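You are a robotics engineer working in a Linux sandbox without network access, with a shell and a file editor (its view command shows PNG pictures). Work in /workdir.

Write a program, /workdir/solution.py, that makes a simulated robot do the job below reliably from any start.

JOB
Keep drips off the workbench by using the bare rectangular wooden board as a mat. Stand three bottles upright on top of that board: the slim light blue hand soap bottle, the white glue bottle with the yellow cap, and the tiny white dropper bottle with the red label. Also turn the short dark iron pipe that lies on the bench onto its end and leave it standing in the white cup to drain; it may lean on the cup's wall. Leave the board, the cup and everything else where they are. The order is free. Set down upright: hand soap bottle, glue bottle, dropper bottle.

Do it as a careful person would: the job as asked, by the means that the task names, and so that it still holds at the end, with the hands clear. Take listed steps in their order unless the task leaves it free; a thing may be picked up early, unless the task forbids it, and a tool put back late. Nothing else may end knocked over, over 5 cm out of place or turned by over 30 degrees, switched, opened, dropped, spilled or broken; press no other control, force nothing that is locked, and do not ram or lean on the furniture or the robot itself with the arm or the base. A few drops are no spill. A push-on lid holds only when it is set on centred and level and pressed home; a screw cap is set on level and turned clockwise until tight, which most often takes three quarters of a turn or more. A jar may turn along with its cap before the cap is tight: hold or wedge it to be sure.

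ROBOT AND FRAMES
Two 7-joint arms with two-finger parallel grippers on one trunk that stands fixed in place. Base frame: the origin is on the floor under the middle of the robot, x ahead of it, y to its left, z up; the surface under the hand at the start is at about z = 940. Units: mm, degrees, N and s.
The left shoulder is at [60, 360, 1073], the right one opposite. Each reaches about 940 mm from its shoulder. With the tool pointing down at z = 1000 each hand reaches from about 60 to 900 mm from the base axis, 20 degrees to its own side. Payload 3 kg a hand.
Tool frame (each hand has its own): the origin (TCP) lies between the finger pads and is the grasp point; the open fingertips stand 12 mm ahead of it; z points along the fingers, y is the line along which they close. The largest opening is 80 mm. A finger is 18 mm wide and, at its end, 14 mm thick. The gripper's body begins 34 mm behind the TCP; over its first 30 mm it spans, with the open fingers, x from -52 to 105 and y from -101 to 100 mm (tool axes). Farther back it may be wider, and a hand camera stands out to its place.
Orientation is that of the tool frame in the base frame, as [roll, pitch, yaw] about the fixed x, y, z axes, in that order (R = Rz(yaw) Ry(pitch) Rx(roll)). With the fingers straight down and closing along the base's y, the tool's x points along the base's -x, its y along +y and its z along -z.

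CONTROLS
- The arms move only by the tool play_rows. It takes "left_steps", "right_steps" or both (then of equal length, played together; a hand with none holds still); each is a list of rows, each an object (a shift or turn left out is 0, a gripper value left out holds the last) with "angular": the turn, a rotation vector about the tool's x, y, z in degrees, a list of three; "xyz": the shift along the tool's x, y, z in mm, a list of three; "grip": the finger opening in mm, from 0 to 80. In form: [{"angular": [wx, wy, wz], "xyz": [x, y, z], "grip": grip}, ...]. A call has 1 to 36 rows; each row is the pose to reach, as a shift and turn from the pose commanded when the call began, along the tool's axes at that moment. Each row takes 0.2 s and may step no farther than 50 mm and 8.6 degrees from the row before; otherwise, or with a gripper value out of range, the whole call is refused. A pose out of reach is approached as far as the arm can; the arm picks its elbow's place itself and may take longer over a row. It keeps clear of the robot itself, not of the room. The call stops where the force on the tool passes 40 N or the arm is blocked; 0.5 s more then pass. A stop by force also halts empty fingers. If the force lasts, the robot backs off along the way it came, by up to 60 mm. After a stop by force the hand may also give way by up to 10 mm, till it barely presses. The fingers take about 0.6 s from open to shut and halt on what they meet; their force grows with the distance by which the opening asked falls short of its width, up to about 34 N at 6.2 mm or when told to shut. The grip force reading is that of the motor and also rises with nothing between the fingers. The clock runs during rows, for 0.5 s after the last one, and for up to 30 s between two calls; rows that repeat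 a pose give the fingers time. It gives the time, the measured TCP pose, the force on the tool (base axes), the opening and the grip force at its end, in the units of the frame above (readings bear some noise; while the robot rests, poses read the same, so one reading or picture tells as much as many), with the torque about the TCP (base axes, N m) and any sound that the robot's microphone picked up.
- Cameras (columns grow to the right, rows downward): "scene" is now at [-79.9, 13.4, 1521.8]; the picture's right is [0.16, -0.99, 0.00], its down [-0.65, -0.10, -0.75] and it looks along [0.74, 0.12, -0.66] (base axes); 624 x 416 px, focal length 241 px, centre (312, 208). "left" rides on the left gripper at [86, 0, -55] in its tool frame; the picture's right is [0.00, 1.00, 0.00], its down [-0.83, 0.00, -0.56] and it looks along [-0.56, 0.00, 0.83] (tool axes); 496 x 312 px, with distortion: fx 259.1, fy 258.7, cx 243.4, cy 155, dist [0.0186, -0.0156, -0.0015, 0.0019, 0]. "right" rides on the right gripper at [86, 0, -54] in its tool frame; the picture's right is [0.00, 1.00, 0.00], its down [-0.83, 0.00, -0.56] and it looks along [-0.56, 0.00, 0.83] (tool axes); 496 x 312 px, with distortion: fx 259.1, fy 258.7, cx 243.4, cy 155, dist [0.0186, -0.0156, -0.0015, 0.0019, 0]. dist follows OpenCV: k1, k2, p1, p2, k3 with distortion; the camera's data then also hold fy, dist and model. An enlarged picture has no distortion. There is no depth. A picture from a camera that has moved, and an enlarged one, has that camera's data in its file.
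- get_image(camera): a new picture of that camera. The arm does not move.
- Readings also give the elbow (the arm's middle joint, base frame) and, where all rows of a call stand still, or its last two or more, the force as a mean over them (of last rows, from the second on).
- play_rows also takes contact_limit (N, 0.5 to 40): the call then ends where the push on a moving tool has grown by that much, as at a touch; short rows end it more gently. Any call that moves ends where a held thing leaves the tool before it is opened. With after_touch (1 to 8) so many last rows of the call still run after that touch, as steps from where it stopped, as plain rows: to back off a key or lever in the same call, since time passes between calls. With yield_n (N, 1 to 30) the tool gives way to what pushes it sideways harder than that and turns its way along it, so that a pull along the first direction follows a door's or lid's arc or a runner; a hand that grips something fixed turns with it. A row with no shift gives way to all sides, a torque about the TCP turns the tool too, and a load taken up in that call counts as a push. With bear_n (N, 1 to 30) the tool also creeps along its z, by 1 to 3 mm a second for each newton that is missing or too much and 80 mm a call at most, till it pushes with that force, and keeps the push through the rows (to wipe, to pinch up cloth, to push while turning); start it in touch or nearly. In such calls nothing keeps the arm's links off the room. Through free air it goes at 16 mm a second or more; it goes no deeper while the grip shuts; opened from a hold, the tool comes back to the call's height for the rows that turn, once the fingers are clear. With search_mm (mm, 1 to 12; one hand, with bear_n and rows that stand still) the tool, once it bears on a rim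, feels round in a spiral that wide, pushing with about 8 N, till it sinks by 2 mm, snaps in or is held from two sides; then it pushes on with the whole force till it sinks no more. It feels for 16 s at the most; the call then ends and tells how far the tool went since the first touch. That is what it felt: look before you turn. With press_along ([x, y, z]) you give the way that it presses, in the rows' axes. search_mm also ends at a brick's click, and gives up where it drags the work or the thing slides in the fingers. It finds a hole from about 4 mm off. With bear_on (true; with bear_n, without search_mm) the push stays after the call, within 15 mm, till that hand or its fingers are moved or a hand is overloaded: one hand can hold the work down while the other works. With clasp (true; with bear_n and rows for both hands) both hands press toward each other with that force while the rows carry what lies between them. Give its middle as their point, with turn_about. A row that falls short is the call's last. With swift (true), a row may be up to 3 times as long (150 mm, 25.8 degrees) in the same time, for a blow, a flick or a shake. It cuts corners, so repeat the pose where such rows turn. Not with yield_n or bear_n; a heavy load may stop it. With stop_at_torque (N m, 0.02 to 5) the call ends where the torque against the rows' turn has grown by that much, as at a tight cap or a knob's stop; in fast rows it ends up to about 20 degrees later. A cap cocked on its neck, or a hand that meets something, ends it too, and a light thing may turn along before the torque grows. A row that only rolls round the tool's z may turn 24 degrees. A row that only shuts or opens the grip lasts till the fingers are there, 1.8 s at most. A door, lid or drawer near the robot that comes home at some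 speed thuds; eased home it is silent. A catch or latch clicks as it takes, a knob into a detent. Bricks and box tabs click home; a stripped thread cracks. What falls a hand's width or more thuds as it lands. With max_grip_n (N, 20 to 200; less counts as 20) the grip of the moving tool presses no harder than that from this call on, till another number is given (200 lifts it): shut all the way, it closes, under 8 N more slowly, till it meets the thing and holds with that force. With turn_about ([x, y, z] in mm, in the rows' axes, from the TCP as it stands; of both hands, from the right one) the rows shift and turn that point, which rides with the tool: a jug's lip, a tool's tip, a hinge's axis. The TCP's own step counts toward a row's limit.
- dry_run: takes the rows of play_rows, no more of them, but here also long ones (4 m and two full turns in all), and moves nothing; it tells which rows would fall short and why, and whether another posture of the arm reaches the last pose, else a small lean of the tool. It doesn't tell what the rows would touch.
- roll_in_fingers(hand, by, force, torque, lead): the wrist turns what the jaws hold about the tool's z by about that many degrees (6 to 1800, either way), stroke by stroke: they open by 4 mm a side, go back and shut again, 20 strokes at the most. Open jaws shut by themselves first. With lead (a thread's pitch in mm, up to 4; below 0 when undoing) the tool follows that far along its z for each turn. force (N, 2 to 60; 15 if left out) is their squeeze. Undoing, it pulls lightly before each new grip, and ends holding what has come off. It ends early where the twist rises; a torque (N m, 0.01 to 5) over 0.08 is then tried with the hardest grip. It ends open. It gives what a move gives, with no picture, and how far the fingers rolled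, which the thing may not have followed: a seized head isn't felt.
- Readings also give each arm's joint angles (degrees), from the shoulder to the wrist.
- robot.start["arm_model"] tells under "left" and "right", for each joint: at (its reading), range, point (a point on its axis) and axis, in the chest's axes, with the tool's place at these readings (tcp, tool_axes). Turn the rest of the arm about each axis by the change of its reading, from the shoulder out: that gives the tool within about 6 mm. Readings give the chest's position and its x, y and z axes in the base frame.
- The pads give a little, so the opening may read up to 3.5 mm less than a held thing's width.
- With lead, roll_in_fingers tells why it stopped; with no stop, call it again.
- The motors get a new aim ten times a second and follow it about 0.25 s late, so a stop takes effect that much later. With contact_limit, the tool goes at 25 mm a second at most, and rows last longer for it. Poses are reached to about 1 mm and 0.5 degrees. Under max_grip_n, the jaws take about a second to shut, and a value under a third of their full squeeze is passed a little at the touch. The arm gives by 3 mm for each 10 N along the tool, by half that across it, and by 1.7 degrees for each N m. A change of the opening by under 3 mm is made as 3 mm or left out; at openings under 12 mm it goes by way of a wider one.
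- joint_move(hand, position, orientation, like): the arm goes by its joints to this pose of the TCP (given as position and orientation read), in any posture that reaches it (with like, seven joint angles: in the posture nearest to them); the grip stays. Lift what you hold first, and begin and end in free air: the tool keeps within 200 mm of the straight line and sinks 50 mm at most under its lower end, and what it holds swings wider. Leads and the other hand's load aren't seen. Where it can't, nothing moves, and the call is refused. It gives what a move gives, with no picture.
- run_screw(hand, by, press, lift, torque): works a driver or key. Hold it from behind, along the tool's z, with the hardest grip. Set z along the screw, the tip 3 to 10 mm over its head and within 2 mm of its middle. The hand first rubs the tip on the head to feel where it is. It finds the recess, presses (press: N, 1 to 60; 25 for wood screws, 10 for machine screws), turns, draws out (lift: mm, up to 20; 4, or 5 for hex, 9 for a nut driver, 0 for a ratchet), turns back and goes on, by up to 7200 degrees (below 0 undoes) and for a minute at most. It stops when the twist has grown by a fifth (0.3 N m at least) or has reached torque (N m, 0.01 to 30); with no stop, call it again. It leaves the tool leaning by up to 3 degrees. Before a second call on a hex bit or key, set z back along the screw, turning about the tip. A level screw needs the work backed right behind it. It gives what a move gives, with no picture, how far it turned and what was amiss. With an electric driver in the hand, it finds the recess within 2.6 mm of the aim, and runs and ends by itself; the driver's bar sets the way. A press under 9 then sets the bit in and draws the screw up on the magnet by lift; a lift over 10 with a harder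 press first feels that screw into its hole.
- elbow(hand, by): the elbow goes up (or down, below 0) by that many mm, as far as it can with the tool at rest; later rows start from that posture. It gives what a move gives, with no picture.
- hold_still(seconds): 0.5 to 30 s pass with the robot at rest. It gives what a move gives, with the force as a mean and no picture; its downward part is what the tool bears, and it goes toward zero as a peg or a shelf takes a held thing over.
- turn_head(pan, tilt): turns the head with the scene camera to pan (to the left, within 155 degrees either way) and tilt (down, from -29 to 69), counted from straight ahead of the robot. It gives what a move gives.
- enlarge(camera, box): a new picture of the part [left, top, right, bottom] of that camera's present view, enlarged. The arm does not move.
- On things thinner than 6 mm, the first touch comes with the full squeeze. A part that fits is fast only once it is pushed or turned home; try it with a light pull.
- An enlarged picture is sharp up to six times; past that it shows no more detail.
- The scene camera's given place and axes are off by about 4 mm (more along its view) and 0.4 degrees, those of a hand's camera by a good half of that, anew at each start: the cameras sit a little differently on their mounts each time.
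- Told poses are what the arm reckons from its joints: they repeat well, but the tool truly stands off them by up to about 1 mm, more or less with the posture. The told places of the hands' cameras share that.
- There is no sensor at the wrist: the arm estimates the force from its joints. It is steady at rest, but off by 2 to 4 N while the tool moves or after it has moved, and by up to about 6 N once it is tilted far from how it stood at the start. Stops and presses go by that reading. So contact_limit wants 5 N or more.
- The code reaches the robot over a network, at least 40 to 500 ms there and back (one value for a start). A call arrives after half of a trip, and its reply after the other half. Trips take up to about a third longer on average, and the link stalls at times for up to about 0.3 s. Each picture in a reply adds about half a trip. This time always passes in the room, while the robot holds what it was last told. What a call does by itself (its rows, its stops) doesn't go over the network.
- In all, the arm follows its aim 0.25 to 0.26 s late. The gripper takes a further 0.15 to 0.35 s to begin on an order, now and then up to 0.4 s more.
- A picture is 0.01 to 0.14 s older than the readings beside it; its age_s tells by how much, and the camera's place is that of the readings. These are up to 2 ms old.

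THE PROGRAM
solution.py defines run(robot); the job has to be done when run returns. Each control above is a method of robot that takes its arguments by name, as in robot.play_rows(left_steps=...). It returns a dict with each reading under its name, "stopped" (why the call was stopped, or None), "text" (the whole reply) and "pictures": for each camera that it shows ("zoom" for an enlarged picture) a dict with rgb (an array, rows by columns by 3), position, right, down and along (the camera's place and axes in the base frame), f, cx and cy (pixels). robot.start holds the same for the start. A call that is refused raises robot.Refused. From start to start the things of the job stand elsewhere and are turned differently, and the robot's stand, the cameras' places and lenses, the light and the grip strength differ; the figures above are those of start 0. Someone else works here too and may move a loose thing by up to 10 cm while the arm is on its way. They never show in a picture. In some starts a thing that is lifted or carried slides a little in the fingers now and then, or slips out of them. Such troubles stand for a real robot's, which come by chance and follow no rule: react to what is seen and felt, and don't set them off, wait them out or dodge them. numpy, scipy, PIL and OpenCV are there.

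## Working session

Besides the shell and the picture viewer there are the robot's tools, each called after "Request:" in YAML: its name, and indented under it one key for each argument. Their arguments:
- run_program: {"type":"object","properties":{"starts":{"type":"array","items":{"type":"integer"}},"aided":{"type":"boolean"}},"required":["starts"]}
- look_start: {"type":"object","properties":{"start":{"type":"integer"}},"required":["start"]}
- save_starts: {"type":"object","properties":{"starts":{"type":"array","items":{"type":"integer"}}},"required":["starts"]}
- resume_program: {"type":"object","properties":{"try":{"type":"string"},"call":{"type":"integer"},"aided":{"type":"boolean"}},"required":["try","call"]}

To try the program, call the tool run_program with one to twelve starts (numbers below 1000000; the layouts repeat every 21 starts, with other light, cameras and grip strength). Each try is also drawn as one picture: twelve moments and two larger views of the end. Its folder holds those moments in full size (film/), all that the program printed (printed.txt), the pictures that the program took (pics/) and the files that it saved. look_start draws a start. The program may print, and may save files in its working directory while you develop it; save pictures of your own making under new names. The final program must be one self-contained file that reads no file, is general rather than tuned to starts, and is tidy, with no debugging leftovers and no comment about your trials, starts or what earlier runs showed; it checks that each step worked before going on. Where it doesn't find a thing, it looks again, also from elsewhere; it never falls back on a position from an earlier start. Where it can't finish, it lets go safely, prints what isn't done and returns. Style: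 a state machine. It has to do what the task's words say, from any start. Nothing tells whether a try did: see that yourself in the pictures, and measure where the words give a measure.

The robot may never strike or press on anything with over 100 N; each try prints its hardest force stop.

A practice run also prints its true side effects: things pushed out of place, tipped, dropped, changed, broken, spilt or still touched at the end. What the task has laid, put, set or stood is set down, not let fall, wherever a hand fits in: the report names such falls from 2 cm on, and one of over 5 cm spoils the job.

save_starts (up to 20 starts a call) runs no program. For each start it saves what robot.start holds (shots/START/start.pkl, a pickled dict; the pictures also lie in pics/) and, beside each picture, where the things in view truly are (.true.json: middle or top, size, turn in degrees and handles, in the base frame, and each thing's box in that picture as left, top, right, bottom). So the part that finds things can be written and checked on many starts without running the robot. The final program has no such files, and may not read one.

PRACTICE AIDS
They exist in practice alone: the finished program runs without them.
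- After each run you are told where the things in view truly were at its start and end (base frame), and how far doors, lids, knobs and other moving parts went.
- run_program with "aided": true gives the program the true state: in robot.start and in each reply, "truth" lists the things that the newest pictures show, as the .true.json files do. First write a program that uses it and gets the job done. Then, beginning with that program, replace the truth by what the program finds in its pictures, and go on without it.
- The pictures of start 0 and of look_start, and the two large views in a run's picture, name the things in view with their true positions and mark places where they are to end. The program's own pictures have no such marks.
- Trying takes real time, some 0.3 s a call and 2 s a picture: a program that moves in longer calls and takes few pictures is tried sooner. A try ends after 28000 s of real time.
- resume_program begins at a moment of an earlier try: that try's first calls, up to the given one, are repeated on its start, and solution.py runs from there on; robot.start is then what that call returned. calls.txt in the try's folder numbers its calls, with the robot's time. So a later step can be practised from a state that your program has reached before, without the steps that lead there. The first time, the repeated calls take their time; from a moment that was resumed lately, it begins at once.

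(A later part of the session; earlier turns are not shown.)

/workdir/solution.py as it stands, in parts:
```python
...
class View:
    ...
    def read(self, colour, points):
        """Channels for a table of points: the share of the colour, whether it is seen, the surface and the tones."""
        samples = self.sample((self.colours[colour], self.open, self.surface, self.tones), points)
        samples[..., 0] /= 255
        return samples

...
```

View /workdir/dev/m1.png

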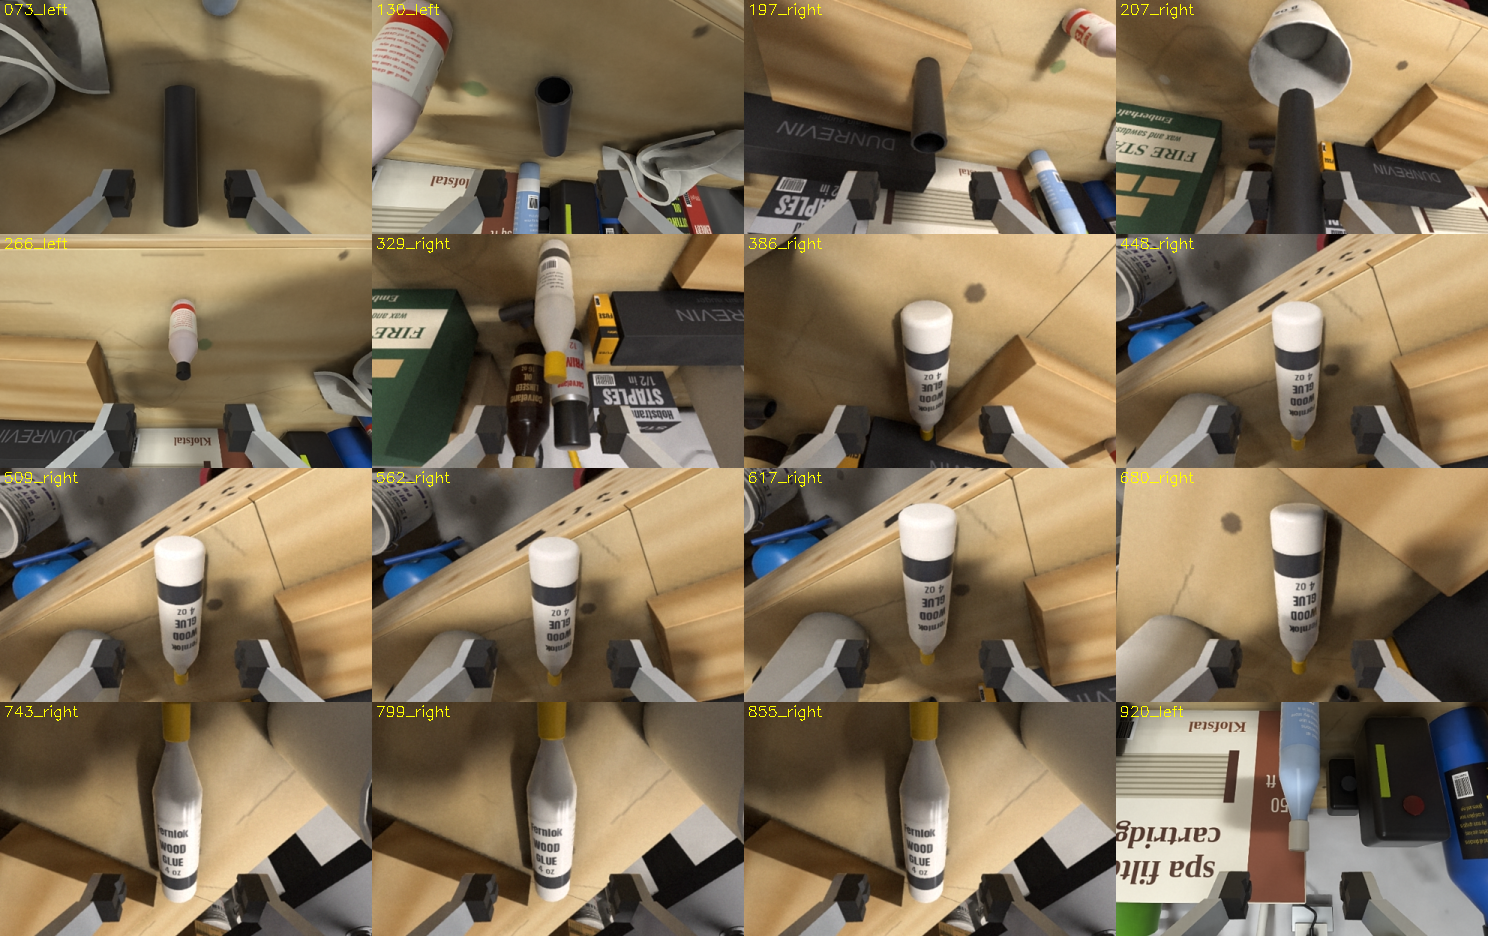

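Request:
run_program:
  starts: [135,136,137,139,140]

```text
start 135: the program ran to its end; ended at 813 s after 528 calls; force stops 0; side effects: none; picture: runs/030_start135/film.png
truly, at the start (base frame, mm): hand cleaner bottle middle [864.0, 133.0, 1035.0], turned -163.0 degrees; sample board middle [701.0, -52.0, 959.0], turned -129.0 degrees; wood glue bottle middle [801.0, -264.0, 1025.0], turned -151.0 degrees; water test dropper bottle middle [857.0, 65.0, 985.0], turned 152.0 degrees; iron pipe nipple middle [750.0, 172.0, 953.0], turned -120.0 degrees; mixing cup middle [781.0, -438.0, 988.0], turned -6.0 degrees
truly, at the end (base frame, mm): hand cleaner bottle middle [767.0, -23.0, 1073.0], turned -156.0 degrees; sample board middle [701.0, -52.0, 959.0], turned -129.0 degrees; wood glue bottle middle [690.0, -119.0, 1063.0], turned -158.0 degrees; water test dropper bottle middle [716.0, 16.0, 1023.0], turned -156.0 degrees; iron pipe nipple middle [782.0, -438.0, 994.0], turned 114.0 degrees; mixing cup middle [781.0, -438.0, 988.0], turned -6.0 degrees; screwdriver middle [650.0, 532.0, 953.0], turned -86.0 degrees; shop rag middle [764.0, 384.0, 960.0], its own corners [[698.0, 462.0, 943.0], [685.0, 356.0, 947.0], [765.0, 277.0, 947.0], [831.0, 432.0, 943.0]], 39% lying open; torch gas knob middle [954.0, 442.0, 1225.0], turned to 0.0 degrees (shut 0.0, open 120.0); cutting oil can middle [860.0, 471.0, 1030.0], turned -80.0 degrees; combination wrench middle [740.0, 550.0, 944.0], turned -70.0 degrees; leak finder can middle [880.0, 430.0, 1025.0], turned -100.0 degrees
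truly, parts that move: torch igniter button slides from 0 (shut) to 4 (open) mm: -0 at the start, -0 to -0 on the way, -0 at the end; torch gas knob turns from 0 (shut) to 120 (open) degrees: 0 at the start, 0 to 0 on the way, 0 at the end; heater cold valve turns from 0 (shut) to 90 (open) degrees: 90 at the start, 90 to 90 on the way, 90 at the end; heater hot valve turns from 0 (shut) to 90 (open) degrees: 90 at the start, 90 to 90 on the way, 90 at the end
Done.

start 136: the program ran to its end; ended at 650 s after 360 calls; force stops 0; side effects: none; picture: runs/030_start136/film.png
truly, at the start (base frame, mm): hand cleaner bottle middle [802.0, 242.0, 1035.0], turned -119.0 degrees; sample board middle [623.0, 85.0, 959.0], turned 97.0 degrees; wood glue bottle middle [773.0, -365.0, 1025.0], turned 54.0 degrees; water test dropper bottle middle [850.0, 101.0, 985.0], turned 34.0 degrees; iron pipe nipple middle [664.0, 260.0, 953.0], turned -116.0 degrees; mixing cup middle [661.0, -362.0, 988.0], turned 37.0 degrees; torch gas knob middle [904.0, 492.0, 1225.0], turned to 0.0 degrees (shut 0.0, open 120.0); shop rag middle [714.0, 434.0, 960.0], its own corners [[648.0, 512.0, 943.0], [635.0, 406.0, 947.0], [715.0, 327.0, 947.0], [781.0, 482.0, 943.0]], 39% lying open
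truly, at the end (base frame, mm): hand cleaner bottle middle [653.0, 148.0, 1073.0], turned -148.0 degrees; sample board middle [623.0, 85.0, 959.0], turned 97.0 degrees; wood glue bottle middle [665.0, 27.0, 1063.0], turned 54.0 degrees; water test dropper bottle middle [592.0, 140.0, 1023.0], turned 34.0 degrees; iron pipe nipple middle [661.0, -362.0, 994.0], turned 177.0 degrees; mixing cup middle [661.0, -362.0, 988.0], turned 37.0 degrees; shop rag middle [714.0, 434.0, 960.0], its own corners [[648.0, 512.0, 943.0], [635.0, 406.0, 947.0], [715.0, 327.0, 947.0], [781.0, 482.0, 943.0]], 39% lying open; screwdriver middle [600.0, 582.0, 953.0], turned -86.0 degrees; torch gas knob middle [904.0, 492.0, 1225.0], turned to 0.0 degrees (shut 0.0, open 120.0); cutting oil can middle [810.0, 521.0, 1030.0], turned -80.0 degrees
truly, parts that move: torch gas knob turns from 0 (shut) to 120 (open) degrees: 0 at the start, 0 to 0 on the way, 0 at the end; heater cold valve turns from 0 (shut) to 90 (open) degrees: 90 at the start, 90 to 90 on the way, 90 at the end; heater hot valve turns from 0 (shut) to 90 (open) degrees: 90 at the start, 90 to 90 on the way, 90 at the end
Done.

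start 137: the program ran to its end; ended at 635 s after 359 calls; force stops 0; side effects: none; picture: runs/030_start137/film.png
truly, at the start (base frame, mm): hand cleaner bottle middle [918.0, 224.0, 1035.0], turned -173.0 degrees; sample board middle [723.0, -60.0, 959.0], turned -146.0 degrees; wood glue bottle middle [797.0, -288.0, 1025.0], turned -72.0 degrees; water test dropper bottle middle [767.0, 194.0, 985.0], turned 144.0 degrees; iron pipe nipple middle [752.0, 246.0, 953.0], turned -2.0 degrees; mixing cup middle [659.0, -339.0, 988.0], turned -138.0 degrees
truly, at the end (base frame, mm): hand cleaner bottle middle [754.0, 1.0, 1073.0], turned 157.0 degrees; sample board middle [723.0, -60.0, 959.0], turned -145.0 degrees; wood glue bottle middle [790.0, -55.0, 1063.0], turned -71.0 degrees; water test dropper bottle middle [657.0, -66.0, 1023.0], turned 144.0 degrees; iron pipe nipple middle [657.0, -339.0, 994.0], turned -72.0 degrees; mixing cup middle [658.0, -339.0, 988.0], turned -139.0 degrees; shop rag middle [764.0, 484.0, 960.0], its own corners [[698.0, 562.0, 943.0], [685.0, 456.0, 947.0], [765.0, 377.0, 947.0], [831.0, 533.0, 943.0]], 39% lying open; torch gas knob middle [954.0, 543.0, 1225.0], turned to 0.0 degrees (shut 0.0, open 120.0)
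truly, parts that move: torch gas knob turns from 0 (shut) to 120 (open) degrees: 0 at the start, 0 to 0 on the way, 0 at the end; heater hot valve turns from 0 (shut) to 90 (open) degrees: 90 at the start, 90 to 90 on the way, 90 at the end; heater cold valve turns from 0 (shut) to 90 (open) degrees: 90 at the start, 90 to 90 on the way, 90 at the end
Done.

start 139: the program ran to its end; ended at 818 s after 466 calls; force stops 0; side effects: none; picture: runs/030_start139/film.png
truly, at the start (base frame, mm): hand cleaner bottle middle [734.0, 259.0, 1035.0], turned 135.0 degrees; sample board middle [642.0, -17.0, 959.0], turned 89.0 degrees; wood glue bottle middle [936.0, -203.0, 1025.0], turned -88.0 degrees; water test dropper bottle middle [790.0, 113.0, 985.0], turned -77.0 degrees; iron pipe nipple middle [736.0, 158.0, 953.0], turned -5.0 degrees; mixing cup middle [624.0, -284.0, 988.0], turned -178.0 degrees; torch gas knob middle [904.0, 492.0, 1225.0], turned to 0.0 degrees (shut 0.0, open 120.0); shop rag middle [714.0, 434.0, 960.0], its own corners [[648.0, 512.0, 943.0], [635.0, 406.0, 947.0], [715.0, 327.0, 947.0], [781.0, 482.0, 943.0]], 39% lying open; green tape roll middle [970.0, 40.0, 1199.0], turned -90.0 degrees; fuse pack middle [851.0, -244.0, 982.0], turned -90.0 degrees; drain auger box middle [851.0, -86.0, 982.0], turned -90.0 degrees
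truly, at the end (base frame, mm): hand cleaner bottle middle [612.0, -16.0, 1073.0], turned 135.0 degrees; sample board middle [642.0, -17.0, 959.0], turned 89.0 degrees; wood glue bottle middle [614.0, 45.0, 1063.0], turned -124.0 degrees; water test dropper bottle middle [612.0, -77.0, 1023.0], turned -76.0 degrees; iron pipe nipple middle [624.0, -283.0, 994.0], turned -117.0 degrees; mixing cup middle [624.0, -284.0, 988.0], turned -178.0 degrees; shop rag middle [714.0, 434.0, 960.0], its own corners [[648.0, 512.0, 943.0], [635.0, 406.0, 947.0], [715.0, 327.0, 947.0], [781.0, 482.0, 943.0]], 39% lying open; screwdriver middle [600.0, 582.0, 953.0], turned -86.0 degrees; torch gas knob middle [904.0, 492.0, 1225.0], turned to 0.0 degrees (shut 0.0, open 120.0); cutting oil can middle [810.0, 521.0, 1030.0], turned -80.0 degrees
truly, parts that move: torch gas knob turns from 0 (shut) to 120 (open) degrees: 0 at the start, 0 to 0 on the way, 0 at the end
align: the iron pipe is not where it was
carry: stopped in row 16 (left hand): the held thing left the tool; the commanded pose is now the measured one
Done.

start 140: the program ran to its end; ended at 648 s after 360 calls; force stops 0; side effects: none; picture: runs/030_start140/film.png
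truly, at the start (base frame, mm): hand cleaner bottle middle [852.0, 98.0, 1035.0], turned 88.0 degrees; sample board middle [681.0, -141.0, 959.0], turned 87.0 degrees; wood glue bottle middle [662.0, -299.0, 1025.0], turned 147.0 degrees; water test dropper bottle middle [579.0, 189.0, 985.0], turned 37.0 degrees; iron pipe nipple middle [794.0, 249.0, 953.0], turned 168.0 degrees; mixing cup middle [721.0, -428.0, 988.0], turned 66.0 degrees; shop rag middle [714.0, 434.0, 960.0], its own corners [[648.0, 512.0, 943.0], [635.0, 406.0, 947.0], [715.0, 327.0, 947.0], [781.0, 483.0, 943.0]], 39% lying open; torch gas knob middle [904.0, 493.0, 1225.0], turned to 0.0 degrees (shut 0.0, open 120.0); leak finder can middle [830.0, 480.0, 1025.0], turned -100.0 degrees; green tape roll middle [970.0, 40.0, 1199.0], turned -90.0 degrees; spa filter box middle [970.0, 130.0, 1057.0], turned -90.0 degrees; cutting oil can middle [810.0, 521.0, 1030.0], turned -80.0 degrees; laser level middle [940.0, 403.0, 1025.0], turned -90.0 degrees; propane torch middle [930.0, 500.0, 1186.0], turned -90.0 degrees
truly, at the end (base frame, mm): hand cleaner bottle middle [718.0, -84.0, 1073.0], turned 59.0 degrees; sample board middle [681.0, -141.0, 959.0], turned 87.0 degrees; wood glue bottle middle [714.0, -200.0, 1063.0], turned 147.0 degrees; water test dropper bottle middle [657.0, -80.0, 1023.0], turned 37.0 degrees; iron pipe nipple middle [722.0, -428.0, 994.0], turned -132.0 degrees; mixing cup middle [721.0, -428.0, 988.0], turned 66.0 degrees; shop rag middle [714.0, 434.0, 960.0], its own corners [[648.0, 512.0, 943.0], [635.0, 406.0, 947.0], [715.0, 327.0, 947.0], [781.0, 483.0, 943.0]], 39% lying open; screwdriver middle [600.0, 582.0, 953.0], turned -86.0 degrees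; torch gas knob middle [904.0, 493.0, 1225.0], turned to 0.0 degrees (shut 0.0, open 120.0); cutting oil can middle [810.0, 521.0, 1030.0], turned -80.0 degrees
truly, parts that move: torch gas knob turns from 0 (shut) to 120 (open) degrees: 0 at the start, 0 to 0 on the way, 0 at the end; heater cold valve turns from 0 (shut) to 90 (open) degrees: 90 at the start, 90 to 90 on the way, 90 at the end; heater hot valve turns from 0 (shut) to 90 (open) degrees: 90 at the start, 90 to 90 on the way, 90 at the end
Done.
```

```bash
cd /workdir && cmp solution.py dev/solution_v3.py && echo same && python -c "import ast;ast.parse(open('solution.py').read());print('parses')" && ls runs | tail -25 && grep -n "open(\|np.load\|imread\|pickle\|truth" solution.py | head
```

```text
same
parses
027_start116
027_start117
027_start118
027_start119
028_start120
028_start121
028_start122
028_start123
028_start124
028_start125
028_start126
028_start138
029_start127
029_start128
029_start129
029_start130
029_start131
029_start132
029_start133
029_start134
030_start135
030_start136
030_start137
030_start139
030_start140
```

```bash
cd /workdir && for d in runs/*_start1[2-4][0-9]; do echo "== $d"; grep -i -h "slip\|lost\|fell\|left the\|not where\|not done" $d/printed.txt | cut -c1-170; done
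```

```text
== runs/028_start120
== runs/028_start121
== runs/028_start122
carry: stopped in row 9 (left hand): the held thing left the tool; the commanded pose is now the measured one
carry: stopped in row 11 (left hand): the held thing left the tool; the commanded pose is now the measured one
== runs/028_start123
align: the iron pipe is not where it was
== runs/028_start124
== runs/028_start125
carry: stopped in row 6 (left hand): the held thing left the tool; the commanded pose is now the measured one
carry: stopped in row 8 (left hand): the held thing left the tool; the commanded pose is now the measured one
== runs/028_start126
== runs/028_start138
lift: stopped in row 2 (left hand): the held thing left the tool; the commanded pose is now the measured one
== runs/029_start127
== runs/029_start128
== runs/029_start129
carry: stopped in row 7 (left hand): the held thing left the tool; the commanded pose is now the measured one
== runs/029_start130
== runs/029_start131
align: the iron pipe is not where it was
carry: stopped in row 7 (right hand): the held thing left the tool; the commanded pose is now the measured one
lift: stopped in row 5 (right hand): the held thing left the tool; the commanded pose is now the measured one
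lift: stopped in row 5 (right hand): the held thing left the tool; the commanded pose is now the measured one
lift: stopped in row 5 (right hand): the held thing left the tool; the commanded pose is now the measured one
== runs/029_start132
lift: stopped in row 5 (left hand): the held thing left the tool; the commanded pose is now the measured one
== runs/029_start133
== runs/029_start134
== runs/030_start135
== runs/030_start136
== runs/030_start137
== runs/030_start139
align: the iron pipe is not where it was
carry: stopped in row 16 (left hand): the held thing left the tool; the commanded pose is now the measured one
== runs/030_start140
```

```bash
cd /workdir && cut -c1-220 runs/029_start131/printed.txt; echo ------; ls runs/029_start131; echo; for d in runs/*_start1[2-4][0-9]; do echo "== $d: $(wc -l < $d/printed.txt)"; cut -c1-200 $d/printed.txt | grep -v "the held thing left the tool"; done
```

```text
align: the iron pipe is not where it was
carry: stopped in row 7 (right hand): the held thing left the tool; the commanded pose is now the measured one
lift: stopped in row 5 (right hand): the held thing left the tool; the commanded pose is now the measured one
lower: the glue bottle is not in the fingers
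lift: stopped in row 5 (right hand): the held thing left the tool; the commanded pose is now the measured one
lift: stopped in row 5 (right hand): the held thing left the tool; the commanded pose is now the measured one
Done.
------
calls.txt
film
film.png
pics
printed.txt
solution.py

== runs/028_start120: 1
Done.
== runs/028_start121: 1
Done.
== runs/028_start122: 3
Done.
== runs/028_start123: 2
align: the iron pipe is not where it was
Done.
== runs/028_start124: 1
Done.
== runs/028_start125: 3
Done.
== runs/028_start126: 1
Done.
== runs/028_start138: 2
Done.
== runs/029_start127: 1
Done.
== runs/029_start128: 1
Done.
== runs/029_start129: 2
Done.
== runs/029_start130: 1
Done.
== runs/029_start131: 7
align: the iron pipe is not where it was
lower: the glue bottle is not in the fingers
Done.
== runs/029_start132: 2
Done.
== runs/029_start133: 1
Done.
== runs/029_start134: 1
Done.
== runs/030_start135: 1
Done.
== runs/030_start136: 1
Done.
== runs/030_start137: 1
Done.
== runs/030_start139: 3
align: the iron pipe is not where it was
Done.
== runs/030_start140: 1
Done.
```

```bash
cd /workdir && ls runs/030_start140; for d in runs/*_start1[2-4][0-9]; do n=$(grep -c -i "left the tool" $d/calls.txt); echo "$d $n"; done; head -5 runs/029_start131/calls.txt
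```

```text
calls.txt
film
film.png
pics
printed.txt
solution.py
runs/028_start120 0
runs/028_start121 0
runs/028_start122 0
runs/028_start123 0
runs/028_start124 0
runs/028_start125 0
runs/028_start126 0
runs/028_start138 0
runs/029_start127 0
runs/029_start128 0
runs/029_start129 0
runs/029_start130 0
runs/029_start131 0
runs/029_start132 0
runs/029_start133 0
runs/029_start134 0
runs/030_start135 0
runs/030_start136 0
runs/030_start137 0
runs/030_start139 0
runs/030_start140 0
1 1.2 s play_rows
2 1.2 s get_image
3 1.4 s get_image
4 4.0 s play_rows
5 4.1 s get_image
```

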